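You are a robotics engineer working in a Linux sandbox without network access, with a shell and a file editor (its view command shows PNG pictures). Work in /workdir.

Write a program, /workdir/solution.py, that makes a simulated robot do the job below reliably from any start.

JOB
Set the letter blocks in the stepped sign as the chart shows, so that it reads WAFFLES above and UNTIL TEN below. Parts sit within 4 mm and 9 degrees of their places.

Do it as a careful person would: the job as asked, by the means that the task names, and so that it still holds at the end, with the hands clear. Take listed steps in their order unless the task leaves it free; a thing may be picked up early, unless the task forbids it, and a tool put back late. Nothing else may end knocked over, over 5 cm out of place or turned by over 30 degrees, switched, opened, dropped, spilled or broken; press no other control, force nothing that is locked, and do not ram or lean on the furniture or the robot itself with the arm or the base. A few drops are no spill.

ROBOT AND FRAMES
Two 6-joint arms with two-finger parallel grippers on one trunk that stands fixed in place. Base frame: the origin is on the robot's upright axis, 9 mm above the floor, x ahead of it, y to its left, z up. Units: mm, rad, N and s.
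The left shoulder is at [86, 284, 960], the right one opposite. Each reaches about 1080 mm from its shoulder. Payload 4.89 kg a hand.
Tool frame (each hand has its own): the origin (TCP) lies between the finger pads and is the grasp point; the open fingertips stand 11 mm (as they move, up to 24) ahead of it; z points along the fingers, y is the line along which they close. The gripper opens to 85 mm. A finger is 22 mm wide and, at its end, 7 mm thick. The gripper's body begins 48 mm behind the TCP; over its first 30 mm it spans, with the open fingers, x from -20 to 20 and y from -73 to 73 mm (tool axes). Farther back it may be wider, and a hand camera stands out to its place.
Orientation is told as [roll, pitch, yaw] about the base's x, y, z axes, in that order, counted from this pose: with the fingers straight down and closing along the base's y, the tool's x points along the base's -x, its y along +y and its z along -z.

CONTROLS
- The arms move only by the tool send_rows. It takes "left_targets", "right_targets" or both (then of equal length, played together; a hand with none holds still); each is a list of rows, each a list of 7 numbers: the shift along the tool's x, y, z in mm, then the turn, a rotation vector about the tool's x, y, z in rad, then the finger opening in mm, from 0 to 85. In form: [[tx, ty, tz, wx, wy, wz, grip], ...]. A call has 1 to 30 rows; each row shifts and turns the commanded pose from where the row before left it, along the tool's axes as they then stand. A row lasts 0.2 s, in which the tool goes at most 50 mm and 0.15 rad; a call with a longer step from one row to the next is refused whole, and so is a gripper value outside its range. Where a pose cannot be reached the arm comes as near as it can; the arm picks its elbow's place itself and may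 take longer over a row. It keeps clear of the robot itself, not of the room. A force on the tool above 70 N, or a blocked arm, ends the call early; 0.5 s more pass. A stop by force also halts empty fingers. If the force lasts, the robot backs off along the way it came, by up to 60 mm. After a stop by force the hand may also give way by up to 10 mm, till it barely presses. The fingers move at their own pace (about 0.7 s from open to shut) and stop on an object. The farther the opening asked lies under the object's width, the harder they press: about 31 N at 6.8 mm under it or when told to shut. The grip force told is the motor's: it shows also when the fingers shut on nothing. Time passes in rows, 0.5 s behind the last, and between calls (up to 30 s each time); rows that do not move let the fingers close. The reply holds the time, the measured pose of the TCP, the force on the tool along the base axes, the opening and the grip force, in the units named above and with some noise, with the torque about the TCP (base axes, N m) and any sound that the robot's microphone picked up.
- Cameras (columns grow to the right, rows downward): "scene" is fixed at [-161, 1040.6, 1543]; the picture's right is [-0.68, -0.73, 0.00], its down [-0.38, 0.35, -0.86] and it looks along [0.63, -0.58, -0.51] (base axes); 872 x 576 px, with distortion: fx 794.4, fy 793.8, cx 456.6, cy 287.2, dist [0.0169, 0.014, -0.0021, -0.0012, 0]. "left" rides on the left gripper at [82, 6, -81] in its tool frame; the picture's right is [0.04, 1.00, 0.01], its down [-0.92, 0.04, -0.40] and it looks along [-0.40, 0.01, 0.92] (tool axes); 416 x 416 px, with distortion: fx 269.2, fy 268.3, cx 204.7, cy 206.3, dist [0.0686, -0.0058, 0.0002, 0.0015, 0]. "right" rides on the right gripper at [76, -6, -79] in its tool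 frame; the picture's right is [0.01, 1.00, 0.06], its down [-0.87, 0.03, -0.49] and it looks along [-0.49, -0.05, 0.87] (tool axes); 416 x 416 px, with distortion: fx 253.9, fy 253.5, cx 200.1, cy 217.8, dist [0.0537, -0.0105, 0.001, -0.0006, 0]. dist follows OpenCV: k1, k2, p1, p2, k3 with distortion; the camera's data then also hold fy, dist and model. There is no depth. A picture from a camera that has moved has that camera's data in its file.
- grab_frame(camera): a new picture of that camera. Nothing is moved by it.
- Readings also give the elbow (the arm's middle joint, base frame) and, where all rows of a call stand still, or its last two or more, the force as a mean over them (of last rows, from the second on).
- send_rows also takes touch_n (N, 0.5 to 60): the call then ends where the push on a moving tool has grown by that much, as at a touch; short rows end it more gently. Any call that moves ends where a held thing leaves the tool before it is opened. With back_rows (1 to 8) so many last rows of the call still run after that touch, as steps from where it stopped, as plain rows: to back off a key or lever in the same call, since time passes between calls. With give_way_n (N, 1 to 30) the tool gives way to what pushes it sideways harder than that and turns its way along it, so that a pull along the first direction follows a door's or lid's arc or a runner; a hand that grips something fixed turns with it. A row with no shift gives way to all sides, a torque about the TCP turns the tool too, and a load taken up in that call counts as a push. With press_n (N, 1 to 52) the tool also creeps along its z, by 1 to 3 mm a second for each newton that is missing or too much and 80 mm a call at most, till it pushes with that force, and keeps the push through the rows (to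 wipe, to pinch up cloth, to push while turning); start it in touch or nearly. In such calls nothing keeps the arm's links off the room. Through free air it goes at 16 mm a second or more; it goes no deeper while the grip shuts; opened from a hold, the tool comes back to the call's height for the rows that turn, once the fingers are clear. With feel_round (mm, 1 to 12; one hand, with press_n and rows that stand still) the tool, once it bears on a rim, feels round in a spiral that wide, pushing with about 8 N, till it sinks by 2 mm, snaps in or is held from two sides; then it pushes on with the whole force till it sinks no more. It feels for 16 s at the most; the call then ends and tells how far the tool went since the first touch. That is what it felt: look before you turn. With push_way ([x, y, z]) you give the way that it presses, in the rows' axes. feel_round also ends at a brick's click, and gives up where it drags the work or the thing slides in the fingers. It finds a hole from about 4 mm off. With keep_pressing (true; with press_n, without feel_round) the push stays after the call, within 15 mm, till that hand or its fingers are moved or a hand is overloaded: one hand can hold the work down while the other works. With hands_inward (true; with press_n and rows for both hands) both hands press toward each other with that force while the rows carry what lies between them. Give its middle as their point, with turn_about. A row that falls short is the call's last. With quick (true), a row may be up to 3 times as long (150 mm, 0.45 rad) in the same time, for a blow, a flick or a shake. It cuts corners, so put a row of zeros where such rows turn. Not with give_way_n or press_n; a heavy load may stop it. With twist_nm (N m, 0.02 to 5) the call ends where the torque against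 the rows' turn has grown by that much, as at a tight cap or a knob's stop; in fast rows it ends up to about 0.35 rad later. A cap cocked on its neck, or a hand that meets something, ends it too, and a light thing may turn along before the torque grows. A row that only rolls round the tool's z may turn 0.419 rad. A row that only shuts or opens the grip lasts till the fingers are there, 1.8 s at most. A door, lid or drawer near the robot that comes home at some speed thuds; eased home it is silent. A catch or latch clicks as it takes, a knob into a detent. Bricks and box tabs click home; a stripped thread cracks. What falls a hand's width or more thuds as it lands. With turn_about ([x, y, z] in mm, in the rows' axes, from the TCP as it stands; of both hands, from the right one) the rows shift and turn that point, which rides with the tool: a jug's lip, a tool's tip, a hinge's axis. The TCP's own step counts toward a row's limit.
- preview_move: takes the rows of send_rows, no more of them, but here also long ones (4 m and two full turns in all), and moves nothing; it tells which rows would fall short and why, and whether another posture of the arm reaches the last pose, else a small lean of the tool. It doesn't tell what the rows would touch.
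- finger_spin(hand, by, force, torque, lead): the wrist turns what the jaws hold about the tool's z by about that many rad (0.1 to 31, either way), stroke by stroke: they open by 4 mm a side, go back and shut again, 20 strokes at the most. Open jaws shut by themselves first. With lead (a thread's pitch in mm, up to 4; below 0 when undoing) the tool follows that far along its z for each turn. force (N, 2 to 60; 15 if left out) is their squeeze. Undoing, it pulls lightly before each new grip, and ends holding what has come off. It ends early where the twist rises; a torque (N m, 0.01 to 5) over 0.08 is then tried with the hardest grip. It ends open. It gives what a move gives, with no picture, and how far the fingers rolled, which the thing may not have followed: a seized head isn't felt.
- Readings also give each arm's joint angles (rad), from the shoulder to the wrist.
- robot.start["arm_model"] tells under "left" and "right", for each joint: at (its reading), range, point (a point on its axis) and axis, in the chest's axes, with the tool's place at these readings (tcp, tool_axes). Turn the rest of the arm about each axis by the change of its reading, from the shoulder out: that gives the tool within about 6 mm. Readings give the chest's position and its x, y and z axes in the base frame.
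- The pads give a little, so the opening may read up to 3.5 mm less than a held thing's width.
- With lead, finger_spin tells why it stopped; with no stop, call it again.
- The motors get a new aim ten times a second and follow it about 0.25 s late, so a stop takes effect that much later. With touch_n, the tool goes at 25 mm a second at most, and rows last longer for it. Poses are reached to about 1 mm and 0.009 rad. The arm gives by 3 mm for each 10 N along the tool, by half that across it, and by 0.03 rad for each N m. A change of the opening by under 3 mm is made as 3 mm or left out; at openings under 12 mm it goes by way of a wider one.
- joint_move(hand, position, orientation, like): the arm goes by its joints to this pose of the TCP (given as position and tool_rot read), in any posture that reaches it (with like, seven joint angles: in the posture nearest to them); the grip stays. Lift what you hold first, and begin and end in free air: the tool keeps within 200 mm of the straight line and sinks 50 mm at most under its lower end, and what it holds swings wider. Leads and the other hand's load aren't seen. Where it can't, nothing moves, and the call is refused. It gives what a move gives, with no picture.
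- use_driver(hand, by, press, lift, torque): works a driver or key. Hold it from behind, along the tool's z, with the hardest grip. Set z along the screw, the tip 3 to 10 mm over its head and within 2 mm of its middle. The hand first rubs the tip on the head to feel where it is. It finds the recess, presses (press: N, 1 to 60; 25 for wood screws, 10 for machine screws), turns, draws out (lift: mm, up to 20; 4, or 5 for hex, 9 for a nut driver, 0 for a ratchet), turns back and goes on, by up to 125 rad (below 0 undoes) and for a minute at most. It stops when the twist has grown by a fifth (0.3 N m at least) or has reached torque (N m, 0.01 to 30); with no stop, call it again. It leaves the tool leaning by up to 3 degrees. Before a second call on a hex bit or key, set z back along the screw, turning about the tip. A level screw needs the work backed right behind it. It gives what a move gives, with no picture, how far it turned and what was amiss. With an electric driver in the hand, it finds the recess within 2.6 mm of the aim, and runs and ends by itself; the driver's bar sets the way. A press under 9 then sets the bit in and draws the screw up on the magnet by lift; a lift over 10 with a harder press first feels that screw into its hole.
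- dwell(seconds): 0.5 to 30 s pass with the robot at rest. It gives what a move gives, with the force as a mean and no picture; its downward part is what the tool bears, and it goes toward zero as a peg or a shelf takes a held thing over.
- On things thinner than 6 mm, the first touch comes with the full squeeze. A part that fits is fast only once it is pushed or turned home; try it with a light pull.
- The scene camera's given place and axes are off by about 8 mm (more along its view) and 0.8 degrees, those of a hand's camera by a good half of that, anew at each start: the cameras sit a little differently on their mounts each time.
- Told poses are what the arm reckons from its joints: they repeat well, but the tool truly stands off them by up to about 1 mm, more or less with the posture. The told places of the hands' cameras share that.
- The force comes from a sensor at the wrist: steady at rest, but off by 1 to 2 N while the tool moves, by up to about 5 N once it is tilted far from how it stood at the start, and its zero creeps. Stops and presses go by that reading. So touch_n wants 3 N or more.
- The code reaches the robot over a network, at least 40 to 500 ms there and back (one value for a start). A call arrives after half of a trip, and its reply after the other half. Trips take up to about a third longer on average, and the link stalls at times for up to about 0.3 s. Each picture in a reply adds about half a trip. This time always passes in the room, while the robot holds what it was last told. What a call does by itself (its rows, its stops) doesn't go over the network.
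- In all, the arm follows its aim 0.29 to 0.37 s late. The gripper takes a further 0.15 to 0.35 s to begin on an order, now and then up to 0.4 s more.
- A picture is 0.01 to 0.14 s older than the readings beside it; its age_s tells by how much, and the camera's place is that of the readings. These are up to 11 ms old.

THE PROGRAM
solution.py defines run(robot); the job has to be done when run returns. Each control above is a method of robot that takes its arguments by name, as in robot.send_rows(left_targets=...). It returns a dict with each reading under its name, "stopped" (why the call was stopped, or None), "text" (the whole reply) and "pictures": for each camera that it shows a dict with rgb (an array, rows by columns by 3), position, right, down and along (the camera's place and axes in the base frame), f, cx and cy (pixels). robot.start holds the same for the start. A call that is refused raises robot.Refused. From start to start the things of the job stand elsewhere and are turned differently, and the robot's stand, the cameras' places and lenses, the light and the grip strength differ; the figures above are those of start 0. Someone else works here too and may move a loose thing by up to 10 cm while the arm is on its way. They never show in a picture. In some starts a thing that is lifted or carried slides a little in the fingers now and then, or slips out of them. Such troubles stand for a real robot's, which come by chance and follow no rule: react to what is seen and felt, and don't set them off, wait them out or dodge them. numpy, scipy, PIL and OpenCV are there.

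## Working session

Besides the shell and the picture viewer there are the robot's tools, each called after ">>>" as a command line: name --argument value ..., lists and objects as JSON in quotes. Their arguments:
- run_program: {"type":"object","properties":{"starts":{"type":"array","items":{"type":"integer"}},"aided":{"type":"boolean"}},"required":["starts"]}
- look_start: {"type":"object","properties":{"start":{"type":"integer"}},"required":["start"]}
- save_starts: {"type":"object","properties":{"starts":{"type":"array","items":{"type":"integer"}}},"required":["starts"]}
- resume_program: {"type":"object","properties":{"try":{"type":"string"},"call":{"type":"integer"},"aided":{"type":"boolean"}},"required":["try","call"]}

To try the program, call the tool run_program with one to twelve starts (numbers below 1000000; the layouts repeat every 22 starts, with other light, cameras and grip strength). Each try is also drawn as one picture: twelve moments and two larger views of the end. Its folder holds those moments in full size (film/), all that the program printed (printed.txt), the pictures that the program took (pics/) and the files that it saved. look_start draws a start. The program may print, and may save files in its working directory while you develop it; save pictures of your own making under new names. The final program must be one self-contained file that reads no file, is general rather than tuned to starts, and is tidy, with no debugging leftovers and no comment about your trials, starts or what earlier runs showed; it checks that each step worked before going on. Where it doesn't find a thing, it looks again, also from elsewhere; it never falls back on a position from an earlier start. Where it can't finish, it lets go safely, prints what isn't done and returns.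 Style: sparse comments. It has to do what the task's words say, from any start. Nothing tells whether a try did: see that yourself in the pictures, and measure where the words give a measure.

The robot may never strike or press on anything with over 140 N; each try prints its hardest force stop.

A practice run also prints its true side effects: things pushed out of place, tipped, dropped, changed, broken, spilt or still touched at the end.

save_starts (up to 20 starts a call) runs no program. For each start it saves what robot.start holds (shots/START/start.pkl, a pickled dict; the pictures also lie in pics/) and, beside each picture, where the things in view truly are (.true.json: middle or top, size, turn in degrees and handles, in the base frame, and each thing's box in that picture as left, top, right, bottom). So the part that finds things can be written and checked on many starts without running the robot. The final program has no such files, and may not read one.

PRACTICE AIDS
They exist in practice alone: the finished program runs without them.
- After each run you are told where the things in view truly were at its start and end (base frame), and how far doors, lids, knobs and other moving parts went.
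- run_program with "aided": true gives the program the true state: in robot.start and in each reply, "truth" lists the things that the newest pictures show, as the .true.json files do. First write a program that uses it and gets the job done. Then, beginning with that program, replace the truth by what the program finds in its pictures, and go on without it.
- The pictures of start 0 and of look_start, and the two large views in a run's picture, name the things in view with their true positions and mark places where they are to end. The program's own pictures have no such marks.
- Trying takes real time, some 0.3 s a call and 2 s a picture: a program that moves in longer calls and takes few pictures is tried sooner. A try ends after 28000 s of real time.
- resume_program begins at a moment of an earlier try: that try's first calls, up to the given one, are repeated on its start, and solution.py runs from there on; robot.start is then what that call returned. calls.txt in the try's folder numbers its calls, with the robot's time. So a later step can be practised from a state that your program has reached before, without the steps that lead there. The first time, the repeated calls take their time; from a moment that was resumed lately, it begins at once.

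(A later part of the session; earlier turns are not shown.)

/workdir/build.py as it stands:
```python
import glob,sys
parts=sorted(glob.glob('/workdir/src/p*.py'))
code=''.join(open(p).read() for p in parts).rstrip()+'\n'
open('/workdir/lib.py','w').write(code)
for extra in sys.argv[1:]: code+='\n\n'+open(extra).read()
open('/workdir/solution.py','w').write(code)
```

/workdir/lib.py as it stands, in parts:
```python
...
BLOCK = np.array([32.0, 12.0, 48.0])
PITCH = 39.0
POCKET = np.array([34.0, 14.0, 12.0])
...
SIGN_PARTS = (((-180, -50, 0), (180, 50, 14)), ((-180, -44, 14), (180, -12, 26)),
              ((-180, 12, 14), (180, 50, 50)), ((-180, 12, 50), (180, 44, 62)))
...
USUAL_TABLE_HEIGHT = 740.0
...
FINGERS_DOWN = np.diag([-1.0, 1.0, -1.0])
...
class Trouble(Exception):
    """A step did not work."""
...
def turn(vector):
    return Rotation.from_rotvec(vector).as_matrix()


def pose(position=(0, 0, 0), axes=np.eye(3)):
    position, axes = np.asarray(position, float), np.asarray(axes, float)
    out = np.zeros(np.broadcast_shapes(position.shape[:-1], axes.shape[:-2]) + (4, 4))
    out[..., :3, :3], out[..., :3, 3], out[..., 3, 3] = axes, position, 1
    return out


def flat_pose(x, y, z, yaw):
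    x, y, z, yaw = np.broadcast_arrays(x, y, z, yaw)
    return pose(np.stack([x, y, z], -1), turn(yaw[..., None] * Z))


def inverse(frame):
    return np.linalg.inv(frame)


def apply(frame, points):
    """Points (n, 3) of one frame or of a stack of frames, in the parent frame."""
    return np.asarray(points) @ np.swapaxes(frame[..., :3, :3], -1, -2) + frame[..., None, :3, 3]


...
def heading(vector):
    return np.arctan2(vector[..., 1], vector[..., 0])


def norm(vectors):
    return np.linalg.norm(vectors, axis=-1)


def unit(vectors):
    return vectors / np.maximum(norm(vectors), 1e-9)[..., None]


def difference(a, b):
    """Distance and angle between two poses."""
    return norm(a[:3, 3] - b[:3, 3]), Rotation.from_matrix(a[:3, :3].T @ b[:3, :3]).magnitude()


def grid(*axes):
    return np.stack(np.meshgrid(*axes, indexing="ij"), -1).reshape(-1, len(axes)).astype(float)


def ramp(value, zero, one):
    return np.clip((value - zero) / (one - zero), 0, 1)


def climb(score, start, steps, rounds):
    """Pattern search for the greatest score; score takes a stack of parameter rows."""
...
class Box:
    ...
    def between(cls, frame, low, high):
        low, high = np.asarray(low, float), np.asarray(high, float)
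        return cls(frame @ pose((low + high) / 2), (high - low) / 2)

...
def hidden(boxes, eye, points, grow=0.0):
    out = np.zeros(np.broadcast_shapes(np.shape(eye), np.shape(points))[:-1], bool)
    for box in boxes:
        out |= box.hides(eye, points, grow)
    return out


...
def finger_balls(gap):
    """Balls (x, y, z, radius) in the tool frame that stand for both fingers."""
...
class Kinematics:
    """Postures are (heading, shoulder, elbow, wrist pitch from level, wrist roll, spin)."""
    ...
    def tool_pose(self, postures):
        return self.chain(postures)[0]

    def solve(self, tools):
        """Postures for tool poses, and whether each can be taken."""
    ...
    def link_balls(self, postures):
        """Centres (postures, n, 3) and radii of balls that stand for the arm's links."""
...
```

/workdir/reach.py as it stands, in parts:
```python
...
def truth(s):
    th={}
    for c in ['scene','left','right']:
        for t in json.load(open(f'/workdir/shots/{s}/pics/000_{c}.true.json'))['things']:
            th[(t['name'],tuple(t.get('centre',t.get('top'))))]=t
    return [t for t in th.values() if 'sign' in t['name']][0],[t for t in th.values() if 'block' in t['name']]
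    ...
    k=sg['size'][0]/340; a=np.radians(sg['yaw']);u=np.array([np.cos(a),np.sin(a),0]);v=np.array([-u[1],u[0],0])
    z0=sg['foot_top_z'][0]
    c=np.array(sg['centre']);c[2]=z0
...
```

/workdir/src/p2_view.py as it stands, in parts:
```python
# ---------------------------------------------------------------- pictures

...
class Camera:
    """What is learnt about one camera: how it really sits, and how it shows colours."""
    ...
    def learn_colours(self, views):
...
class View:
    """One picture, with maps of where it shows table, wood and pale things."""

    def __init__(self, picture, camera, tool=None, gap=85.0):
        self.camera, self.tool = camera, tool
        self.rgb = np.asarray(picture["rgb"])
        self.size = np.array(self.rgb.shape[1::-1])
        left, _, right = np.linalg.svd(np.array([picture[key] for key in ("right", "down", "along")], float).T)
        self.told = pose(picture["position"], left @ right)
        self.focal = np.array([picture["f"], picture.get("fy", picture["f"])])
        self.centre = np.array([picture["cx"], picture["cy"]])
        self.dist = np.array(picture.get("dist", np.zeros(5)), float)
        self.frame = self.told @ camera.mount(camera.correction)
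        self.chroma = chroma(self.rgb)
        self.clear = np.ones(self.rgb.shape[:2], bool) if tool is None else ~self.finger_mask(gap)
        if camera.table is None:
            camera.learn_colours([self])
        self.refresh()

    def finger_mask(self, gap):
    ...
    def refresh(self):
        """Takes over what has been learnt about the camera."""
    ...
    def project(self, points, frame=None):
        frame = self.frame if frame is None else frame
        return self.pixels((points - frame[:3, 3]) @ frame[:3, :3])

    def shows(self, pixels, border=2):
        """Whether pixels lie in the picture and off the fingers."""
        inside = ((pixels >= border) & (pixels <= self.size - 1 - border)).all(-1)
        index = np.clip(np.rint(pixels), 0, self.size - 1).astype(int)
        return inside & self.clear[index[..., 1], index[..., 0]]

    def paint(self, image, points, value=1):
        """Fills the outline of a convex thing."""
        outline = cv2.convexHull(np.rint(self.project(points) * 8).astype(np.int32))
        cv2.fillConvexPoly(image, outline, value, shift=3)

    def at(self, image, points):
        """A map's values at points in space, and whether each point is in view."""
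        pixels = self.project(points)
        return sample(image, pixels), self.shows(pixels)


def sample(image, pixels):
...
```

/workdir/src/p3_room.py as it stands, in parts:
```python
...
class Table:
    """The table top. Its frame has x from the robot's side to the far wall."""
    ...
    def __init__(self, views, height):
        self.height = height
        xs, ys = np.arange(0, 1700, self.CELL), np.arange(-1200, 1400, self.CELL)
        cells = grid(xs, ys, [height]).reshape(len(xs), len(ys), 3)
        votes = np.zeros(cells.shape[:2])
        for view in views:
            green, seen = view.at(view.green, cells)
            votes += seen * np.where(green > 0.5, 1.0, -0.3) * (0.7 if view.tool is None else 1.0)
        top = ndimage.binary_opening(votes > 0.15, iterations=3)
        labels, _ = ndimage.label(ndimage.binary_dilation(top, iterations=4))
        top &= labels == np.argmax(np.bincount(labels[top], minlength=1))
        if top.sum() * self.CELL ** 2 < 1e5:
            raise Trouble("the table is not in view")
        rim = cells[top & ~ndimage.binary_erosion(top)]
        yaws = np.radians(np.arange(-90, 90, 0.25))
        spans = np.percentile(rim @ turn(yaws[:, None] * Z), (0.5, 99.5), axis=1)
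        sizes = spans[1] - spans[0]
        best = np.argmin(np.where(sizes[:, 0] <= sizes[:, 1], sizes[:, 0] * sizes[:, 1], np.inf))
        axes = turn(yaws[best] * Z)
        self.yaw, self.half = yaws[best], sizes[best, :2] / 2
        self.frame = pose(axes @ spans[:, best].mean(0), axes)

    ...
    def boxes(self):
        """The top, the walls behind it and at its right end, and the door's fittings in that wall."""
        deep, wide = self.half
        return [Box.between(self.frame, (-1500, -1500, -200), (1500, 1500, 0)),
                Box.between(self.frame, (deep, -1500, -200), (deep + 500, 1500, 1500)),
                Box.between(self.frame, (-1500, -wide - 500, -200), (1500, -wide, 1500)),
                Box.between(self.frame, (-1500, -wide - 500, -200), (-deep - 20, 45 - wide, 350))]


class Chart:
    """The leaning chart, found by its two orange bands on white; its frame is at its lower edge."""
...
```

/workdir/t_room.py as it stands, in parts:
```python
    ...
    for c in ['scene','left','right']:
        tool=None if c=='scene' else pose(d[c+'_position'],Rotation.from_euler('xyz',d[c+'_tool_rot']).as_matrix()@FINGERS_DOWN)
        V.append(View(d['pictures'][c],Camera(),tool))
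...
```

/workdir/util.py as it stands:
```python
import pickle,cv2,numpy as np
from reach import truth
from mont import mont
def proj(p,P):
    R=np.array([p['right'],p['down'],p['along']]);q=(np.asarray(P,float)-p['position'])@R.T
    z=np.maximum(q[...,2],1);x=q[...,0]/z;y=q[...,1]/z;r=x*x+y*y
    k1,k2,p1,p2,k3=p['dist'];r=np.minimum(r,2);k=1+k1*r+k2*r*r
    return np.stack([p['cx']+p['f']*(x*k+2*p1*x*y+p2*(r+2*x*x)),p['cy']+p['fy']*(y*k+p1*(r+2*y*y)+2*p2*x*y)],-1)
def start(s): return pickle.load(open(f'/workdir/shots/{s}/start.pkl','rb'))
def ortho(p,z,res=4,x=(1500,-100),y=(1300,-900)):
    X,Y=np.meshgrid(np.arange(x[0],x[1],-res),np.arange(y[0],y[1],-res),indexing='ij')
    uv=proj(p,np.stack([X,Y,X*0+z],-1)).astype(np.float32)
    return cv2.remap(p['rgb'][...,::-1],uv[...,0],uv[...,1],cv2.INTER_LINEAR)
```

View /workdir/tmp/a.jpg

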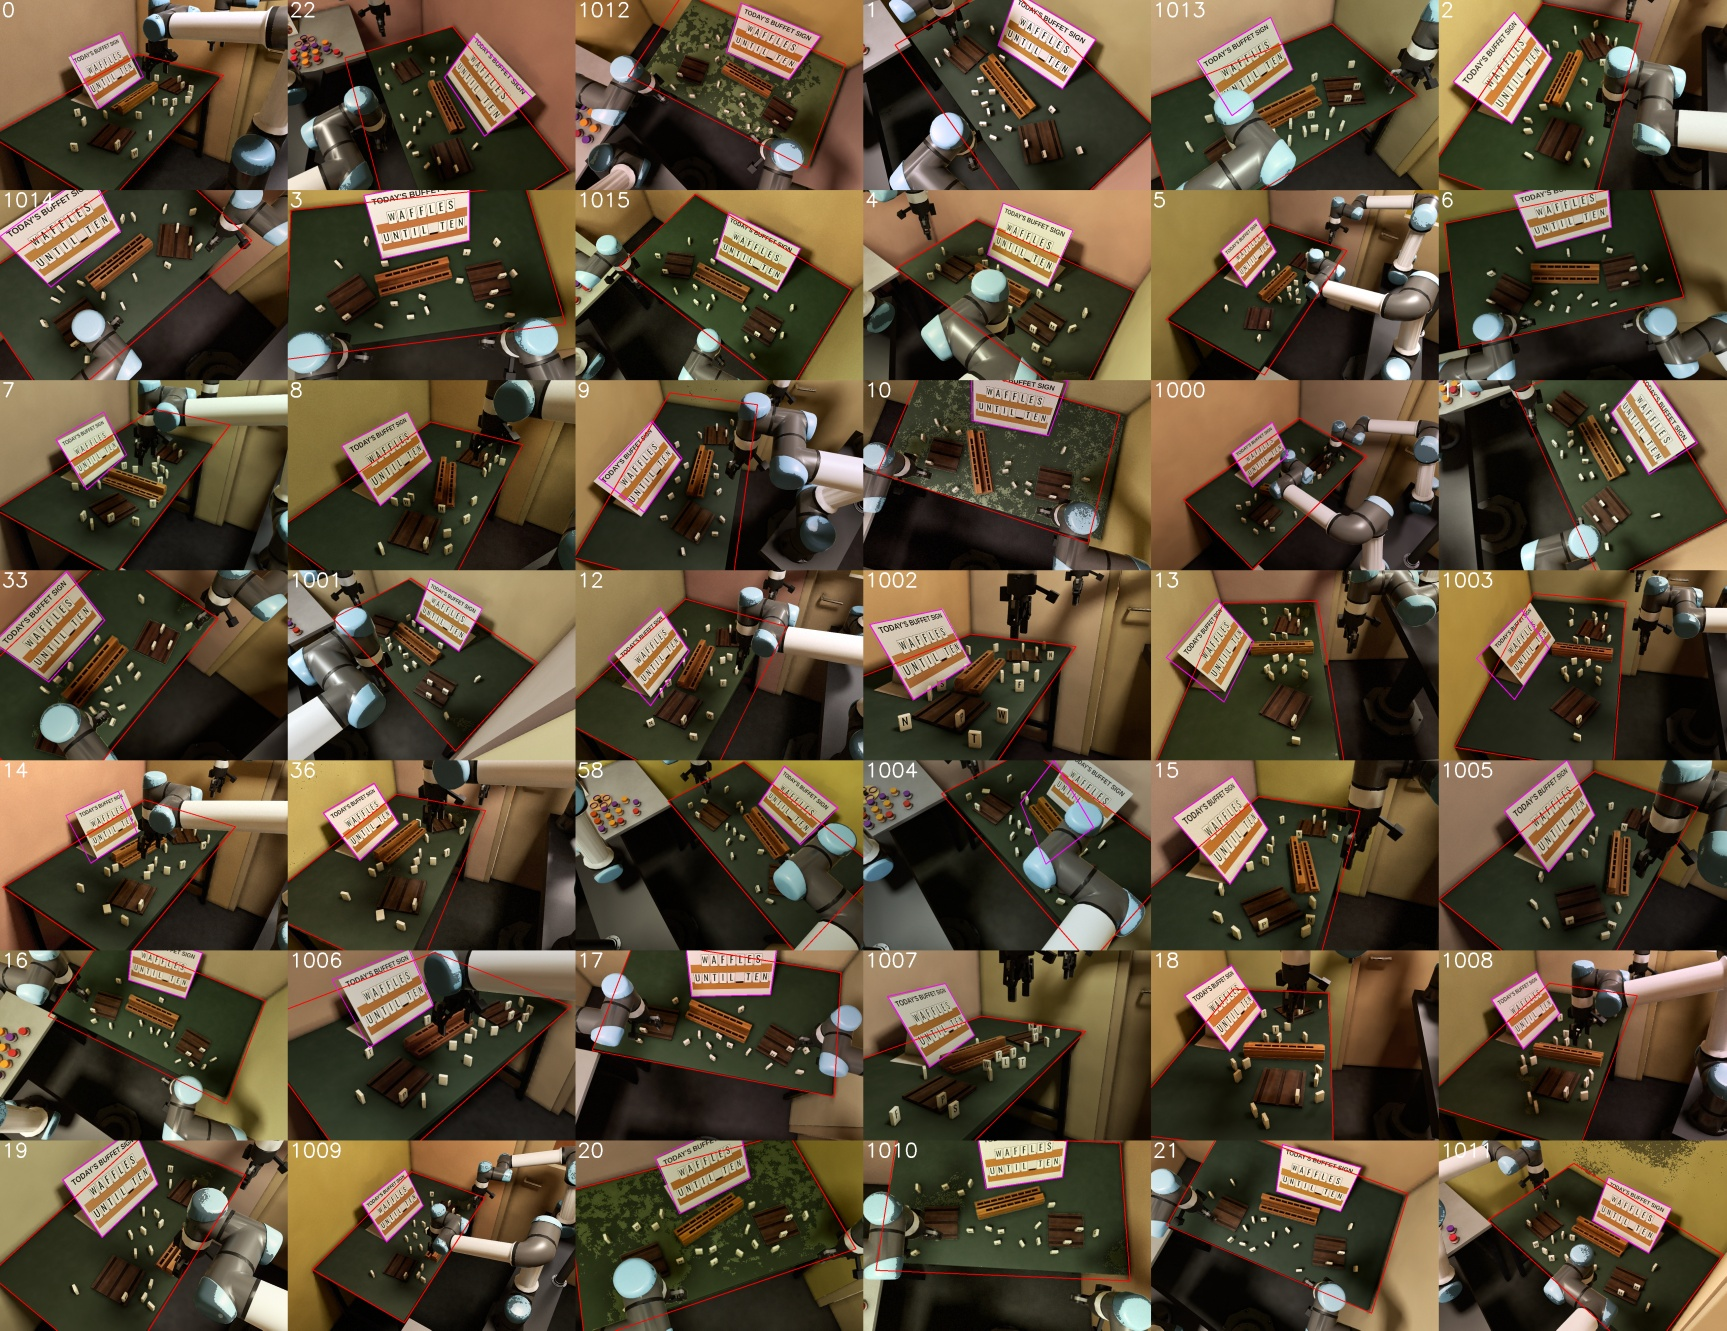

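```bash
cd /workdir; python3 - <<'E'
import re
p='src/p3_room.py';s=open(p).read()
s=s.replace(" * (0.7 if view.tool is None else 1.0)","")
s=s.replace('''"""The top, the walls behind it and at its right end, and the door's fittings in that wall."""''','''"""The top and the walls behind it and at its right end."""''')
s=s.replace(''',
                Box.between(self.frame, (-1500, -wide - 500, -200), (-deep - 20, 45 - wide, 350))]''',']')
open(p,'w').write(s)
p='src/p2_view.py';s=open(p).read()
s=s.replace("def __init__(self, picture, camera, tool=None, gap=85.0):","def __init__(self, picture, camera, tool, gap):")
s=s.replace("np.ones(self.rgb.shape[:2], bool) if tool is None else ~self.finger_mask(gap)","~self.finger_mask(gap)")
s+='''class Edges:
    """Points on a thing's edges, matched to the edges in one picture.

    Where falling is set, the picture has to get darker to the left of the edge's way, seen from above.
    """

    def __init__(self, view, frame, points, ways, reach, falling=None, blockers=(), image=None):
        world = apply(frame, points)
        pixels = view.project(world)
        tangents = unit(view.project(world + ways @ frame[:3, :3].T) - pixels)
        normals = tangents[:, ::-1] * [1, -1]
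        usable = view.shows(pixels, reach + 3) & ~hidden(blockers, view.eye, world, 1.0)
        offsets = np.arange(-reach - 1, reach + 1.01, 0.5)
        strip = (pixels[:, None, None] + offsets[:, None, None] * normals[:, None, None]
                 + np.array([-1.2, 0, 1.2])[:, None] * tangents[:, None, None])
        profile = sample(view.rgb if image is None else image, strip).mean(2)
        change = profile[:, 2:] - profile[:, :-2]
        strength = norm(change) + 2 * np.abs(change @ [-0.72, 1, -0.28])
        if falling is not None:
            strength *= ~falling[:, None] | (change.sum(-1) < 0)
        before, here, after = strength[:, :-2], strength[:, 1:-1], strength[:, 2:]
        offsets = offsets[2:-2]
        peaks = here * ((here > before) & (here >= after))
        pick = np.arange(len(points)), np.argmax(np.sqrt(peaks) * np.exp(-0.7 * (offsets / reach) ** 2), 1)
        bend = np.minimum(before - 2 * here + after, -1e-6)[pick]
        shift = offsets[pick[1]] + np.clip(0.25 * (before - after)[pick] / bend, -0.25, 0.25)
        weights = ramp(peaks[pick] / (profile.mean((1, 2)) + 30), 0.06, 0.25)
        keep = usable & (weights > 0)
        self.view, self.sought = view, int(usable.sum())
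        self.points, self.normals, self.weights = points[keep], normals[keep], weights[keep]
        self.found = (pixels + shift[:, None] * normals)[keep]

    def misfit(self, frame, camera_frame=None):
        pixels = self.view.project(apply(frame, self.points), camera_frame)
        return ((pixels - self.found) * self.normals).sum(1)

    def residuals(self, frame, camera_frame=None, width=0.6):
        """Misfits in units of their spread, with outliers damped."""
        misfit = self.misfit(frame, camera_frame)
        return np.sign(misfit) * np.sqrt(self.weights * np.log1p((misfit / width) ** 2))

    def support(self, frame):
        return float(np.sum(np.abs(self.misfit(frame)) < 1.0)) / max(self.sought, 1)


def along_edges(segments, spacing, trim):
    """Points along line segments, clear of their ends, and the segments' ways."""
    points, ways = [np.zeros((0, 3))], [np.zeros((0, 3))]
    for start, end in np.asarray(segments, float):
        length = norm(end - start)
        steps = np.linspace(trim, length - trim, max(2, int(length / spacing)))
        points.append(start + steps[:, None] * unit(end - start))
        ways.append(np.tile(unit(end - start), (len(steps), 1)))
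    return np.vstack(points), np.vstack(ways)


def rectangle(centre, half):
    corners = np.asarray(centre) + np.array([(-1, -1, 0), (1, -1, 0), (1, 1, 0), (-1, 1, 0)]) * [*half, 0]
    return list(zip(corners, np.roll(corners, -1, 0)))


'''
open(p,'w').write(s)
E
cat > src/p4_sign.py <<'E'
# ---------------------------------------------------------------- the sign

POCKETS = [(letter, np.array([(index - (len(line) - 1) / 2) * PITCH, y, z]))
           for line, y, z in zip(LINES, ROW_Y, ROW_Z) for index, letter in enumerate(line)]
MOUTHS = np.array([mouth for _, mouth in POCKETS])


def scaled(rows):
    """Frames, with the scale in their axes, for rows of (x, y, z, yaw, scale)."""
    frames = flat_pose(*np.moveaxis(rows[..., :4], -1, 0))
    frames[..., :3, :3] *= rows[..., 4, None, None]
    return frames


class Sign:
    """The stepped sign; its state is (x, y, z of its foot, yaw, scale)."""

    RIMS = along_edges([side for mouth in MOUTHS for side in rectangle(mouth, POCKET[:2] / 2)], 4.5, 3)
    RAILS = along_edges([side for y, z in zip(ROW_Y, ROW_Z) for side in rectangle((0, y, z), (180, 16))], 8, 4)
    DARK = (MOUTHS[:, None] + grid((-13, 0, 13), (-3, 3), [0])).reshape(-1, 3)
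    WOOD = np.vstack([(MOUTHS[:, None] + grid((-PITCH / 2, PITCH / 2), [0], [0])).reshape(-1, 3),
                      (MOUTHS[:, None] + grid([0], (-11.5, 11.5), [0])).reshape(-1, 3),
                      grid((-174, -160, -146, 146, 160, 174), (ROW_Y[1] - 3, ROW_Y[1] + 3), ROW_Z[1:])])
    AROUND = np.vstack([grid(np.linspace(-170, 170, 8), [-56], [7]), grid(np.linspace(-170, 170, 8), [56], [45]),
                        grid((-186, 186), ROW_Y[:1], (7, 26)), grid((-186, 186), ROW_Y[1:], (7, 62))])

    def __init__(self, state):
        self.state = np.array(state, float)

    @property
    def frame(self):
        return flat_pose(*self.state[:4])

    @property
    def scale(self):
        return self.state[4]

    def boxes(self):
        return [Box.between(self.frame, *(np.array(part) * self.scale)) for part in SIGN_PARTS]

    def mouths(self):
        return apply(self.frame, MOUTHS * self.scale)

    def seat(self, index):
        """The pose of a block that stands in this pocket."""
        return self.frame @ pose((MOUTHS[index] + (BLOCK[2] / 2 - POCKET[2]) * Z) * self.scale)

    @classmethod
    def scorer(cls, views, blockers):
        """A function that tells how well states of the sign fit the colours in these views."""
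        maps = []
        for view in views:
            free = np.ones(view.light.shape, np.uint8)
            for box in blockers:
                view.paint(free, box.corners(), 0)
            red = view.rgb[..., 0].astype(np.float32)
            woody = cv2.dilate(view.bright_wood, np.ones((41, 41))) * (1 - view.green) * free
            share = red / (cv2.dilate(red * view.wood, np.ones((41, 41))) + 1)
            maps += [(view, woody * ramp(share, 0.65, 0.35), cls.DARK, 1.0),
                     (view, view.bright_wood * free * ramp(share, 0.45, 0.8), cls.WOOD, 1.5),
                     (view, view.green * free, cls.AROUND, 0.5)]

        def score(rows):
            total, frames = 0.0, scaled(rows)
            for view, image, points, weight in maps:
                values, seen = view.at(image, apply(frames, points))
                total = total + weight * ((values - 0.3) * seen).mean(1)
            return total

        return score

    @classmethod
    def find(cls, views, table, blockers, scale=None):
        spots = table.spots(6, 0, 35)
        woody = sum(np.prod(view.at(view.bright_wood, spots), 0) * ~hidden(blockers, view.eye, spots, 8)
                    for view in views)
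        spots, woody = spots[woody > 0.5], woody[woody > 0.5]
        if len(spots) < 100:
            return None
        centres = spots[::len(spots) // 100]
        centre = centres[np.argmax((norm(centres[:, None] - spots) < 150) @ woody ** 2)]
        for _ in range(5):
            weights = woody ** 2 * (norm(spots - centre) < 200)
            centre = np.average(spots, 0, weights)
        yaw = heading(np.linalg.eigh(np.cov(spots.T, aweights=weights))[1][:, 2])
        score = cls.scorer(views, blockers)
        fits = []
        for way in (yaw, yaw + np.pi):
            tries = grid(np.arange(-66, 67, 6), np.arange(-42, 43, 6), [table.height],
                         way + np.arange(-0.16, 0.17, 0.04), [scale or 0.96])
            tries[:, :2] = tries[:, :2] @ turn(way * Z)[:2, :2].T + centre[:2]
            for start in tries[np.argsort(-score(tries))[:2]]:
                fits.append(climb(score, start, (3, 3, 0 if scale else 3, 0.02, 0 if scale else 0.012), 3))
        return cls(max(fits, key=lambda fit: fit[1])[0])

    def edges(self, view, reach, blockers=(), state=None):
        frame = scaled(self.state if state is None else state)
        points, ways = (np.vstack(pair) for pair in zip(self.RIMS, self.RAILS))
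        falling = np.arange(len(points)) < len(self.RIMS[0])
        eye = apply(inverse(frame), [view.eye])[0]
        keep = ~hidden([Box.between(pose(), *part) for part in SIGN_PARTS[2:]], eye, points, -0.2)
        return Edges(view, frame, points[keep], ways[keep], reach, falling[keep], blockers)

    def aligned(self, view, blockers=()):
        """The state near this one that best fits the colours of one view."""
        score = self.scorer([view], blockers)

        def spread(rows):
            return self.state + rows @ np.eye(5)[[0, 1, 3]]

        tries = grid(np.arange(-15, 16, 3), np.arange(-15, 16, 3), (-0.03, 0, 0.03))
        start = tries[np.argmax(score(spread(tries)))]
        return spread(climb(lambda rows: score(spread(rows)), start, (1.5, 1.5, 0.012), 2)[0])

    def fitted(self, view, blockers, spread, reaches=(4, 2), state=None):
        """The state that fits the edges in one view, and the matched edges."""
        start = self.state if state is None else state
        spread, step = np.diag(spread) @ np.eye(4, 5), np.zeros(4)
        for reach in reaches:
            edges = self.edges(view, reach, blockers, start + step @ spread)
            step = least_squares(lambda s: np.concatenate(
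                [edges.residuals(scaled(start + s @ spread), width=0.3 * reach), s]), step).x
        return start + step @ spread, edges

    def calibrate(self, views, blockers=()):
        """Finds the sign's state and how the cameras sit on the hands, all at once."""
        cameras = list(dict.fromkeys(view.camera for view in views))
        spread = np.tile([4, 4, 6, 0.008, 0.008, 0.008], (len(cameras), 1))
        matches = [self.fitted(view, blockers, (5, 5, 8, 0.02), (4, 3, 2), self.aligned(view))[1] for view in views]

        def residuals(values, width):
            frame, corrections = scaled(values[:5]), values[5:].reshape(-1, 6) * spread
            mounts = {camera: camera.mount(correction) for camera, correction in zip(cameras, corrections)}
            parts = [0.4 * edges.residuals(frame, edges.view.told @ mounts[edges.view.camera], width)
                     for edges in matches]
            return np.concatenate(parts + [values[5:]])

        values = np.concatenate([self.state, np.ravel([camera.correction for camera in cameras] / spread)])
        for width in (3.0, 1.0, 0.6):
            values = least_squares(residuals, values, args=(width,), x_scale="jac").x
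        self.state = values[:5]
        for camera, correction in zip(cameras, values[5:].reshape(-1, 6) * spread):
            camera.correction = correction
        for view in views:
            view.refresh()
        return [edges.support(scaled(self.state)) for edges in matches]


E
cat > src/p6_arm.py <<'E'
# ---------------------------------------------------------------- moving an arm

class Arm:
    FINGER_SPARE, HAND_SPARE, LINK_SPARE = 1.0, 6.0, 12.0

    def __init__(self, robot, name):
        self.robot, self.name = robot, name
        self.shape = Kinematics(robot.start["arm_model"][name], np.array(robot.start["chest position"]))
        self.camera = Camera()
        self.note(robot.start)
        self.grip = min(self.gap, 85.0)
        self.view = self.look()
        self.told_mount = inverse(self.tool) @ self.view.told
        lens, along = self.told_mount[:3, 3], self.told_mount[:3, 2]
        self.hand_balls = np.array(
            [(0, y, -68, 22) for y in (-25, 0, 25)] + [(0, y, -92, 26) for y in (-22, 22)]
            + [(0, 0, z, 41) for z in (-112, -135)] + [(-44, y, z, 19) for y in (-10, 10) for z in (-104, -124)]
            + [(*(lens - 14 * along), 24), (*(lens * 0.7 - 50 * Z), 16)], float)

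    @property
    def mount(self):
        return self.told_mount @ self.camera.mount(self.camera.correction)

    @property
    def posture(self):
        return self.shape.solve(self.tool)[0]

    def note(self, reply):
        axes = Rotation.from_euler("xyz", reply[self.name + "_tool_rot"]).as_matrix() @ FINGERS_DOWN
        self.tool = pose(reply[self.name + "_position"], axes)
        self.gap = float(reply[self.name + "_finger_gap"])
        self.force = np.array(reply[self.name + "_contact_force"], float)

    def look(self):
        picture = self.robot.grab_frame(camera=self.name)["pictures"][self.name]
        return View(picture, self.camera, self.tool, self.gap)

    def balls(self, postures, gap, load=None):
        """Centres and radii, with room to spare, of balls for the links, the hand and its load."""
        groups = [finger_balls(gap) + [0, 0, 0, self.FINGER_SPARE], self.hand_balls + [0, 0, 0, self.HAND_SPARE]]
        on_tool = np.vstack(groups if load is None else groups + [load])
        links, radii = self.shape.link_balls(postures)
        centres = np.concatenate([apply(self.shape.tool_pose(postures), on_tool[:, :3]), links], -2)
        return centres, np.concatenate([on_tool[:, 3], radii + self.LINK_SPARE])

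    def clearance(self, postures, boxes, gap, load=None, most=40.0):
        """The room left between the arm and the boxes in each posture."""
        centres, radii = self.balls(postures, gap, load)
        least = np.full(len(postures), most)
        for box in boxes:
            extent = np.abs(box.frame[:3, :3]) @ box.half
            near = (np.abs(centres - box.frame[:3, 3]) < extent + (radii + most)[:, None]).all(-1)
            rows, columns = np.nonzero(near)
            np.minimum.at(least, rows, box.distance(centres[near]) - radii[columns])
        return least

    def outline(self):
        """Boxes round the arm as it stands, for the other arm to keep off."""
        centres, radii = self.balls(self.posture, self.gap)
        hand = len(radii) - len(self.shape.link_balls(self.posture)[1])
        return [Box.between(pose(), (centres[part] - radii[part, None]).min(0), (centres[part] + radii[part, None]).max(0))
                for part in (slice(0, hand), slice(-9, None))]

    def send(self, tools, grip=None, **options):
        """Sends one row for each pose and tells why the arm stopped, if it did."""
        self.grip = self.grip if grip is None else float(np.clip(grip, 0, 85))
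        steps = inverse(np.array([self.tool, *tools[:-1]])) @ np.array(tools)
        rows = np.column_stack([steps[:, :3, 3], Rotation.from_matrix(steps[:, :3, :3]).as_rotvec(),
                                np.full(len(steps), self.grip)]).tolist()
        for first in range(0, len(rows), 30):
            try:
                reply = self.robot.send_rows(**{self.name + "_targets": rows[first:first + 30]}, **options)
            except self.robot.Refused as refusal:
                raise Trouble(f"a move was refused: {refusal}") from None
            self.note(reply)
            if reply["stopped"]:
                return reply["stopped"]
        return None

    def line(self, goal, step=25.0, start=None):
        start = self.tool if start is None else start
        swing = Rotation.from_matrix(start[:3, :3].T @ goal[:3, :3]).as_rotvec()
        shift = goal[:3, 3] - start[:3, 3]
        count = int(max(norm(shift) / step, norm(swing) / 0.13)) + 1
        shares = np.arange(1, count + 1)[:, None] / count
        return list(pose(start[:3, 3] + shares * shift, start[:3, :3] @ turn(shares * swing)))

    def follow(self, tools, grip=None):
        stopped = self.send(tools, grip)
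        distance, angle = difference(self.tool, tools[-1])
        if not stopped and (distance > 3 or angle > 0.03):
            self.send([self.tool] * 3)
            distance, angle = difference(self.tool, tools[-1])
        if stopped or distance > 8 or angle > 0.08:
            raise Trouble(f"the {self.name} hand did not arrive ({stopped or 'it fell short'})")

    def slide(self, goal, step=25.0, grip=None):
        self.follow(self.line(goal, step), grip)

    def settle(self, goal, within=0.25):
        """Corrects what is left of a move's error."""
        for _ in range(3):
            distance, angle = difference(self.tool, goal)
            if distance < within and angle < 0.006:
                break
            self.follow(self.line(goal) + [goal])

    def set_grip(self, opening):
        self.send([self.tool] * 2, opening)

    def route(self, goal, boxes, gap, load=None):
        """Tool poses along a clear way to a posture, or None."""
        start = self.posture
        ends = self.clearance(np.array([start, goal]), boxes, gap, load)
        rises = [np.array([0, -up - back / 2, back, 0, 0, 0]) for back in (0, 0.5, 1.0) for up in (0, 0.05, 0.1, 0.18, 0.3)]
        pairs = sorted(itertools.product(rises, repeat=2), key=lambda pair: -pair[0][1] - pair[1][1])
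        for first, second in pairs:
            corners = [start, start + first, goal + second, goal]
            postures = np.vstack([start[None]] + [self.leg(a, b) for a, b in zip(corners, corners[1:]) if (a != b).any()])
            tools = self.shape.tool_pose(postures)
            if (postures[:, 1] < min(-0.6, start[1])).any() or (postures[:, 2] > 2.7).any():
                continue
            travel = np.concatenate([[0], np.cumsum(norm(np.diff(tools[:, :3, 3], axis=0)))])
            wanted = np.minimum(18, np.minimum(ends[0] + 0.15 * travel, ends[1] + 0.15 * (travel[-1] - travel)) - 2)
            if (self.clearance(postures, boxes, gap, load) >= wanted).all():
                return list(tools[2::2]) + [tools[-1]]
        return None

    def leg(self, start, end):
        """Postures from one to another, two for each row, with a halt at the end."""
        shares = np.linspace(0, 1, 13)
        tools = self.shape.tool_pose(start + shares[:, None] * (end - start))
        steps = inverse(tools[:-1]) @ tools[1:]
        effort = np.maximum(norm(steps[:, :3, 3]) / 42, Rotation.from_matrix(steps[:, :3, :3]).magnitude() / 0.135)
        effort = np.concatenate([[0], np.cumsum(np.maximum(effort, np.abs(end - start)[:3].max() / 12 / 0.14))])
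        shares = np.interp(np.linspace(0, effort[-1], 2 * int(effort[-1] + 1) + 1), effort, shares)
        return start + np.concatenate([shares[1:], [1, 1]])[:, None] * (end - start)

    def viewpoints(self, target, distances, slants):
        """Camera poses that look at a point and that the arm can take, with their postures."""
        rows = grid(np.arange(16) * np.pi / 8, np.radians(slants), np.arange(10) * np.pi / 5, distances)
        axes = turn(rows[:, :1] * Z) @ turn(rows[:, 1:2] * Y) @ turn(rows[:, 2:3] * Z) @ FINGERS_DOWN
        cameras = pose(target - rows[:, 3:] * axes[:, :, 2], axes)
        tools = cameras @ inverse(self.mount)
        postures, fine = self.shape.solve(tools)
        fine &= (tools[:, 2, 2] < -0.5) & (postures[:, 2] > 0.3) & (postures[:, 3] < 0.5) & (np.abs(postures[:, 4]) < 0.8)
        return cameras[fine], postures[fine]

    def would_show(self, cameras, points):
        """Whether each point would be well inside the picture from each camera pose."""
        local = apply(inverse(cameras), points)
        pixels = self.view.pixels(local) / self.view.size
        return (local[..., 2] > 50) & (pixels > 0.07).all(-1) & (pixels < (0.93, 0.66)).all(-1)


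E
cat > src/p7_job.py <<'E'
# ---------------------------------------------------------------- the job

class Job:
    def __init__(self, robot):
        self.arms = [Arm(robot, "left"), Arm(robot, "right")]
        self.views = [arm.view for arm in self.arms]
        self.table = self.chart = self.sign = None
        self.blocks, self.trays = [], []
        self.parked = set()
        self.surveyed = False

    def boxes(self, without=None):
        boxes = self.table.boxes() + [Box(box.frame, box.half + 4) for box in self.chart.boxes()] + self.trays
        if not self.surveyed:
            return boxes + [Box(self.table.frame, (*self.table.half, 70))]
        return boxes + self.sign.boxes() + [block.box for block in self.blocks if block is not without]

    def other(self, arm):
        return self.arms[arm is self.arms[0]]

    def travel(self, arm, posture, grip=None, load=None, without=None):
        gap = arm.gap if grip is None else max(arm.gap, grip)
        tools = arm.route(posture, self.boxes(without) + self.other(arm).outline(), gap, load)
        if tools is None:
            raise Trouble(f"there is no clear way for the {arm.name} arm")
        self.parked.discard(arm)
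        arm.follow(tools, grip)

    def park(self, arm):
        if arm not in self.parked:
            self.travel(arm, np.array([self.table.yaw + 0.1, -0.35, 1.95, 0, 0, np.clip(arm.posture[5], -1, 1)]))
            self.parked.add(arm)

    def take(self, arm):
        self.views.append(arm.look())
        return self.views[-1]

    def look_at(self, target, worth, distances, slants, arms=None):
        """Takes the most worthwhile picture of a point; worth rates camera poses, 0 being useless."""
        options = []
        for arm in arms or self.arms:
            cameras, postures = arm.viewpoints(target, distances, slants)
            if len(cameras):
                effort = np.abs(postures - arm.posture).max(1) + 3 * (self.other(arm) not in self.parked)
                values = worth(arm, cameras, postures) / (1 + 0.05 * effort)
                best = np.argsort(-values)[:300]
                best = best[(values[best] > 0) & (arm.clearance(postures[best], self.boxes(), arm.gap) > 15)]
                options += [(values[index], arm, postures[index]) for index in best[:2]]
        for _, arm, posture in sorted(options, key=lambda option: -option[0]):
            try:
                self.park(self.other(arm))
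                self.travel(arm, posture)
                return self.take(arm)
            except Trouble as trouble:
                print("While looking:", trouble)
        return None

    def look_round(self, rise, yaws):
        """Pans both cameras over the table, with the wrists near where they stand."""
        for arm in self.arms:
            wrist = arm.tool[:3, 3] - arm.shape.tool * arm.tool[:3, 2]
            wrist[2] = arm.shape.shoulder[2] + rise
            for yaw in yaws:
                axes = turn(yaw * Z) @ turn(-0.35 * Y) @ FINGERS_DOWN
                goal = pose(wrist + arm.shape.tool * axes[:, 2], axes)
                arm.follow(arm.line(goal, 40) + [goal])
                self.take(arm)
            self.relearn(arm)

    def relearn(self, arm):
        views = [view for view in self.views if view.camera is arm.camera]
        arm.camera.learn_colours(views)
        for view in views:
            view.refresh()

    def find_furniture(self):
        self.look_round(370, (-0.45, 0.65))
        self.table = Table(self.views, USUAL_TABLE_HEIGHT)
        self.chart = Chart(self.views, self.table)
        self.sign = Sign.find(self.views, self.table, self.chart.boxes())

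    def calibrate(self):
        """Looks at the sign with the wrists turned several ways."""
        views = []
        for arm in self.arms[::-1]:
            taken = []

            def worth(arm, cameras, postures):
                rays = cameras[:, None, :3, 3] - self.sign.mouths()
                sharp = (arm.would_show(cameras, self.sign.mouths()) * unit(rays)[..., 2] / norm(rays)).sum(1)
                for earlier in taken:
                    sharp *= 0.05 + Rotation.from_matrix(earlier[:3, :3].T @ cameras[:, :3, :3]).magnitude().clip(0, 1.6)
                    sharp *= 0.3 + ramp(norm(cameras[:, :3, 3] - earlier[:3, 3]), 0, 150)
                return sharp

            for _ in range(4):
                target = self.sign.mouths().mean(0)
                view = self.look_at(target, worth, (190, 240, 300, 380, 460), (5, 15, 25, 35, 45), [arm])
                if view:
                    taken.append(view.frame)
                    views.append(view)
        print(self.sign.state)
        print(self.sign.calibrate(views), self.sign.state, [arm.camera.correction for arm in self.arms])
        for arm in self.arms:
            self.relearn(arm)
        self.table = Table(self.views, self.sign.state[2])
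        self.chart = Chart(self.views, self.table)

    def cover(self, spots, first_view=0):
        """Takes pictures till each spot has been seen well from two places."""
        blockers = self.chart.boxes() + self.sign.boxes()

        def sharp(eyes):
            rays = eyes - spots
            return (norm(rays) < 450) & (unit(rays)[..., 2] > 0.72) & ~hidden(blockers, eyes, spots)

        given_up = np.zeros(len(spots), bool)
        for _ in range(14):
            count, first_eye = np.zeros(len(spots)), np.full(spots.shape, 1e4)
            for view in self.views[first_view:]:
                seen = view.shows(view.project(spots), 12) & sharp(view.eye) & (norm(first_eye - view.eye) > 80)
                first_eye[seen & (count == 0)] = view.eye
                count += seen
            need = np.clip(2 - count, 0, 2) * ~given_up
            if need.sum() < 3:
                return
            near = norm(spots[:, None] - spots) < 170
            group = near[np.argmax(near @ need * (need > 0))]

            def worth(arm, cameras, _):
                eyes = cameras[:, None, :3, 3]
                return (arm.would_show(cameras, spots) & sharp(eyes) & (norm(first_eye - eyes) > 85)) @ need - 1

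            if not self.look_at(np.average(spots, 0, need * group), worth, (260, 340), (5, 15, 25, 35)):
                given_up |= group

    def reachable_spots(self):
        spots = self.table.spots(45, 30, 20)
        reach = np.min([norm((spots - arm.shape.shoulder)[:, :2]) for arm in self.arms], 0)
        near = np.min([box.distance(spots) for box in self.chart.boxes() + self.sign.boxes()], 0)
        behind = (apply(inverse(self.chart.frame), spots)[:, 1] > 0) & (np.abs(apply(inverse(self.chart.frame), spots)[:, 0]) < self.chart.size[0] / 2)
        return spots[(reach < 1110) & (near > 20) & ~behind]


E
cat > dev_survey.py <<'E'
import pickle, time, traceback
np.set_printoptions(precision=3, suppress=True, linewidth=200)
class Spy:
    def __init__(s, robot):
        s.r=robot; s.start=robot.start; s.Refused=robot.Refused; s.log=[]; s.last=robot.start; s.tag=''
    def send_rows(s, **k):
        s.last=s.r.send_rows(**k)
        if s.last['stopped']: print('STOP', s.last['stopped'])
        return s.last
    def grab_frame(s, camera):
        r=s.r.grab_frame(camera=camera); l=s.last
        s.log.append(dict(cam=camera,pic=r['pictures'][camera],truth=r.get('truth'),tag=s.tag,gap=l[camera+'_finger_gap'],time=l['time'],
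            tool=pose(l[camera+'_position'],Rotation.from_euler('xyz',l[camera+'_tool_rot']).as_matrix()@FINGERS_DOWN)))
        return r
def run(robot):
    spy=Spy(robot)
    try:
        job=Job(spy); spy.tag='pan'
        job.find_furniture(); print(job.table.frame[:3,3],job.table.half*2,job.table.yaw,job.chart.frame[:3,3],job.chart.quality)
        spy.tag='cal'; job.calibrate(); print(job.table.frame[:3,3],job.table.half*2,job.table.yaw,job.chart.frame[:3,3],job.chart.quality)
        spy.tag='cover'; job.cover(job.reachable_spots())
        for a in job.arms: job.park(a)
        print(len(job.views),'views', time.process_time())
    except Exception: traceback.print_exc(file=__import__('sys').stdout)
    pickle.dump(spy.log,open('log.pkl','wb'))
E
python3 build.py dev_survey.py
cat > t_sign0.py <<'E'
from util import *
from lib import *
import os,time
np.set_printoptions(precision=2, suppress=True)
for s in range(0,22,2):
    d=start(s);V=[];t=time.time()
    for c in ['left','right']:
        tool=pose(d[c+'_position'],Rotation.from_euler('xyz',d[c+'_tool_rot']).as_matrix()@FINGERS_DOWN)
        V.append(View(d['pictures'][c],Camera(),tool,85))
        K=Kinematics(d['arm_model'][c],np.array(d['chest position']));q,ok=K.solve(tool)
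        assert np.abs(K.tool_pose(q)-tool).max()<1e-6 and abs(q[2]-d[c+'_joint angles'][3])<.01
    T=Table(V,740);C=Chart(V,T);S=Sign.find(V,T,C.boxes() if C.quality>.5 else [])
    sg,_=truth(s);print(s,S.state-[*sg['centre'][:2],sg['foot_top_z'][0],np.radians(sg['yaw']),sg['size'][0]/360],round(time.time()-t,1))
E
python3 t_sign0.py
```

```text
0 [  6.81 -17.11  -0.75  -0.01  -0.  ] 0.8
2 [-37.02  21.86   8.    -0.26  -0.02] 0.7
4 [-0.08  1.4   4.5   6.28 -0.03] 0.7
6 [-4.77  5.54 -5.5   6.28 -0.02] 0.7
8 [ 30.71 -27.33   2.25   6.29  -0.02] 0.7
10 [ 6.55 -2.05 -7.75 -0.01  0.01] 0.7
12 [ 37.58 -36.86   7.     2.24  -0.04] 0.8
14 [-108.85 -217.63    6.      2.65   -0.02] 0.6
16 [ 7.11 -7.49 -6.25  6.29 -0.  ] 0.8
18 [-23.71 -17.41  -8.    -0.    -0.01] 0.6
20 [-22.79  29.71  11.25   0.01  -0.03] 0.9
```

>>> run_program --starts '[0,6]' --aided true

```text
start 0: the program ran to its end; ended at 198 s after 73 calls; force stops 0; side effects: pressed on lobby door frame with the arm or base; picture: runs/006_start0/film.png
truly, at the start (base frame, mm): stepped sign middle [874.0, 208.0, 760.0], turned 101.0 degrees; letter n block middle [862.0, 559.0, 754.0], turned 125.0 degrees; letter f block middle [840.0, 444.0, 754.0], turned -9.0 degrees; letter s block middle [722.0, 690.0, 754.0], turned -140.0 degrees; letter f block middle [716.0, 319.0, 754.0], turned -150.0 degrees; letter l block middle [958.0, 543.0, 754.0], turned -108.0 degrees; letter w block middle [509.0, 518.0, 754.0], turned -94.0 degrees; letter t block middle [550.0, 387.0, 754.0], turned 131.0 degrees; letter t block middle [622.0, 165.0, 754.0], turned -67.0 degrees; letter a block middle [642.0, 8.0, 754.0], turned 43.0 degrees; letter n block middle [714.0, 123.0, 754.0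], turned -106.0 degrees; letter l block middle [967.0, -55.0, 754.0], turned -145.0 degrees; letter e block middle [714.0, -108.0, 754.0], turned -143.0 degrees; letter i block middle [769.0, 162.0, 754.0], turned 142.0 degrees; letter u block middle [669.0, -43.0, 754.0], turned 3.0 degrees; letter e block middle [679.0, 81.0, 754.0], turned -102.0 degrees
truly, at the end (base frame, mm): stepped sign middle [874.0, 208.0, 760.0], turned 101.0 degrees; letter n block middle [862.0, 559.0, 754.0], turned 125.0 degrees; letter f block middle [840.0, 444.0, 754.0], turned -9.0 degrees; letter s block middle [722.0, 690.0, 754.0], turned -140.0 degrees; letter f block middle [716.0, 319.0, 754.0], turned -150.0 degrees; letter l block middle [958.0, 543.0, 754.0], turned -108.0 degrees; letter w block middle [509.0, 518.0, 754.0], turned -94.0 degrees; letter t block middle [550.0, 387.0, 754.0], turned 131.0 degrees; letter t block middle [622.0, 165.0, 754.0], turned -67.0 degrees; letter a block middle [642.0, 8.0, 754.0], turned 43.0 degrees; letter n block middle [714.0, 123.0, 754.0], turned -106.0 degrees; letter l block middle [967.0, -55.0, 754.0], turned -145.0 degrees; letter e block middle [714.0, -108.0, 754.0], turned -143.0 degrees; letter i block middle [769.0, 162.0, 754.0], turned 142.0 degrees; letter u block middle [669.0, -43.0, 754.0], turned 3.0 degrees; letter e block middle [679.0, 81.0, 754.0], turned -102.0 degrees
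rray([12.965, -9.42 , -3.949, -0.033, -0.022,  0.003]), array([-0.475, -0.569, 11.482,  0.001,  0.007, -0.001])]
[929.308 195.054 705.068] [ 889.932 1386.398] 0.23125612588924865 [1019.892  225.413  705.068] 4.987318992614746
STOP stopped in row 11 (right hand): the arm was blocked (forearm on something outside); the commanded pose is now the measured one
While looking: the right hand did not arrive (stopped in row 11 (right hand): the arm was blocked (forearm on something outside); the commanded pose is now the measured one)
STOP stopped in row 4 (right hand): the arm was blocked (forearm on something outside); the commanded pose is now the measured one
While looking: the right hand did not arrive (stopped in row 4 (right hand): the arm was blocked (forearm on something outside); the commanded pose is now the measured one)
STOP stopped in row 16 (right hand): the arm was blocked; the commanded pose is now the measured one
While looking: the right hand did not arrive (stopped in row 16 (right hand): the arm was blocked; the commanded pose is now the measured one)
STOP stopped in row 3 (right hand): the arm was blocked; the commanded pose is now the measured one
While looking: the right hand did not arrive (stopped in row 3 (right hand): the arm was blocked; the commanded pose is now the measured one)
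STOP stopped in row 15 (right hand): the arm was blocked; the commanded pose is now the measured one
While looking: the right hand did not arrive (stopped in row 15 (right hand): the arm was blocked; the commanded pose is now the measured one)
STOP stopped in row 3 (right hand): the arm was blocked (forearm on something outside); the commanded pose is now the measured one
While looking: the right hand did not arrive (stopped in row 3 (right hand): the arm was blocked (forearm on something outside); the commanded pose is now the measured one)
STOP stopped in row 7 (right hand): the arm was blocked (forearm on something outside); the commanded pose is now the measured one
While looking: the right hand did not arrive (stopped in row 7 (right hand): the arm was blocked (forearm on something outside); the commanded pose is now the measured one)
STOP stopped in row 4 (right hand): the arm was blocked (forearm on something outside); the commanded pose is now the measured one
While looking: the right hand did not arrive (stopped in row 4 (right hand): the arm was blocked (forearm on something outside); the commanded pose is now the measured one)
27 views 10.709607434

start 6: the program ran to its end; ended at 85 s after 40 calls; force stops 0; side effects: none; picture: runs/006_start6/film.png
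truly, at the start (base frame, mm): stepped sign middle [864.0, 82.0, 772.0], turned -104.0 degrees; letter n block middle [1047.0, 298.0, 765.0], turned -145.0 degrees; letter f block middle [725.0, 36.0, 765.0], turned 124.0 degrees; letter s block middle [744.0, 256.0, 765.0], turned -59.0 degrees; letter f block middle [675.0, 110.0, 765.0], turned -30.0 degrees; letter l block middle [701.0, 190.0, 765.0], turned -36.0 degrees; letter w block middle [957.0, 466.0, 765.0], turned -76.0 degrees; letter t block middle [679.0, 340.0, 765.0], turned -132.0 degrees; letter t block middle [777.0, 158.0, 765.0], turned -74.0 degrees; letter a block middle [709.0, -391.0, 765.0], turned -87.0 degrees; letter n block middle [794.0, -334.0, 765.0], turned 19.0 degrees; letter l block middle [1005.0, -162.0, 765.0], turned 152.0 degrees; letter e block middle [670.0, -30.0, 765.0], turned 102.0 degrees; letter i block middle [934.0, -176.0, 765.0], turned -121.0 degrees; letter u block middle [973.0, 42.0, 765.0], turned -8.0 degrees; letter e block middle [644.0, -121.0, 765.0], turned -79.0 degrees
truly, at the end (base frame, mm): stepped sign middle [864.0, 82.0, 772.0], turned -104.0 degrees; letter n block middle [1047.0, 298.0, 765.0], turned -145.0 degrees; letter f block middle [725.0, 36.0, 765.0], turned 124.0 degrees; letter s block middle [744.0, 256.0, 765.0], turned -59.0 degrees; letter f block middle [675.0, 110.0, 765.0], turned -30.0 degrees; letter l block middle [701.0, 190.0, 765.0], turned -36.0 degrees; letter w block middle [957.0, 466.0, 765.0], turned -76.0 degrees; letter t block middle [679.0, 340.0, 765.0], turned -132.0 degrees; letter t block middle [777.0, 158.0, 765.0], turned -74.0 degrees; letter l block middle [1005.0, -162.0, 765.0], turned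 152.0 degrees; letter e block middle [670.0, -30.0, 765.0], turned 102.0 degrees; letter i block middle [934.0, -176.0, 765.0], turned -121.0 degrees; letter u block middle [973.0, 42.0, 765.0], turned -8.0 degrees; letter e block middle [644.0, -121.0, 765.0], turned -79.0 degrees; letter rack middle [805.0, -209.0, 748.0], turned -91.0 degrees; sign chart middle [1157.0, -2.0, 879.0], turned -87.0 degrees
[966.601 102.253 740.   ] [ 728.943 1226.231] -0.017453292519943295 [1059.851   -5.771  740.   ] 1.825591802597046
While looking: there is no clear way for the right arm
While looking: there is no clear way for the right arm
While looking: there is no clear way for the right arm
While looking: there is no clear way for the right arm
While looking: there is no clear way for the right arm
While looking: there is no clear way for the right arm
While looking: there is no clear way for the right arm
While looking: there is no clear way for the right arm
[864.92   87.229 740.      4.5     0.969]
[0.8357843137254902, 0.8768577494692145, 0.8891304347826087, 0.8702594810379242] [864.327  82.5   741.351   4.475   0.964] [array([0., 0., 0., 0., 0., 0.]), array([ 1.522, -1.522,  5.817,  0.004, -0.003, -0.005])]
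[954.54   94.859 741.351] [ 710.378 1199.838] -0.017453292519943295 [1054.536   -6.41   741.351] 3.5773465633392334
While looking: there is no clear way for the right arm
While looking: there is no clear way for the right arm
While looking: there is no clear way for the right arm
While looking: there is no clear way for the right arm
While looking: there is no clear way for the right arm
While looking: there is no clear way for the right arm
While looking: there is no clear way for the right arm
While looking: there is no clear way for the right arm
While looking: there is no clear way for the right arm
While looking: there is no clear way for the right arm
While looking: there is no clear way for the right arm
While looking: there is no clear way for the right arm
While looking: there is no clear way for the right arm
While looking: there is no clear way for the right arm
While looking: there is no clear way for the right arm
While looking: there is no clear way for the right arm
While looking: there is no clear way for the right arm
While looking: the right hand did not arrive (it fell short)
Traceback (most recent call last):
  File "solution.py", line 964, in run
    for a in job.arms: job.park(a)
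                       ~~~~~~~~^^^
  File "solution.py", line 829, in park
    self.travel(arm, np.array([self.table.yaw + 0.1, -0.35, 1.95, 0, 0, np.clip(arm.posture[5], -1, 1)]))
    ~~~~~~~~~~~^^^^^^^^^^^^^^^^^^^^^^^^^^^^^^^^^^^^^^^^^^^^^^^^^^^^^^^^^^^^^^^^^^^^^^^^^^^^^^^^^^^^^^^^^^
  File "solution.py", line 823, in travel
    raise Trouble(f"there is no clear way for the {arm.name} arm")
<run_path>.Trouble: there is no clear way for the right arm
```

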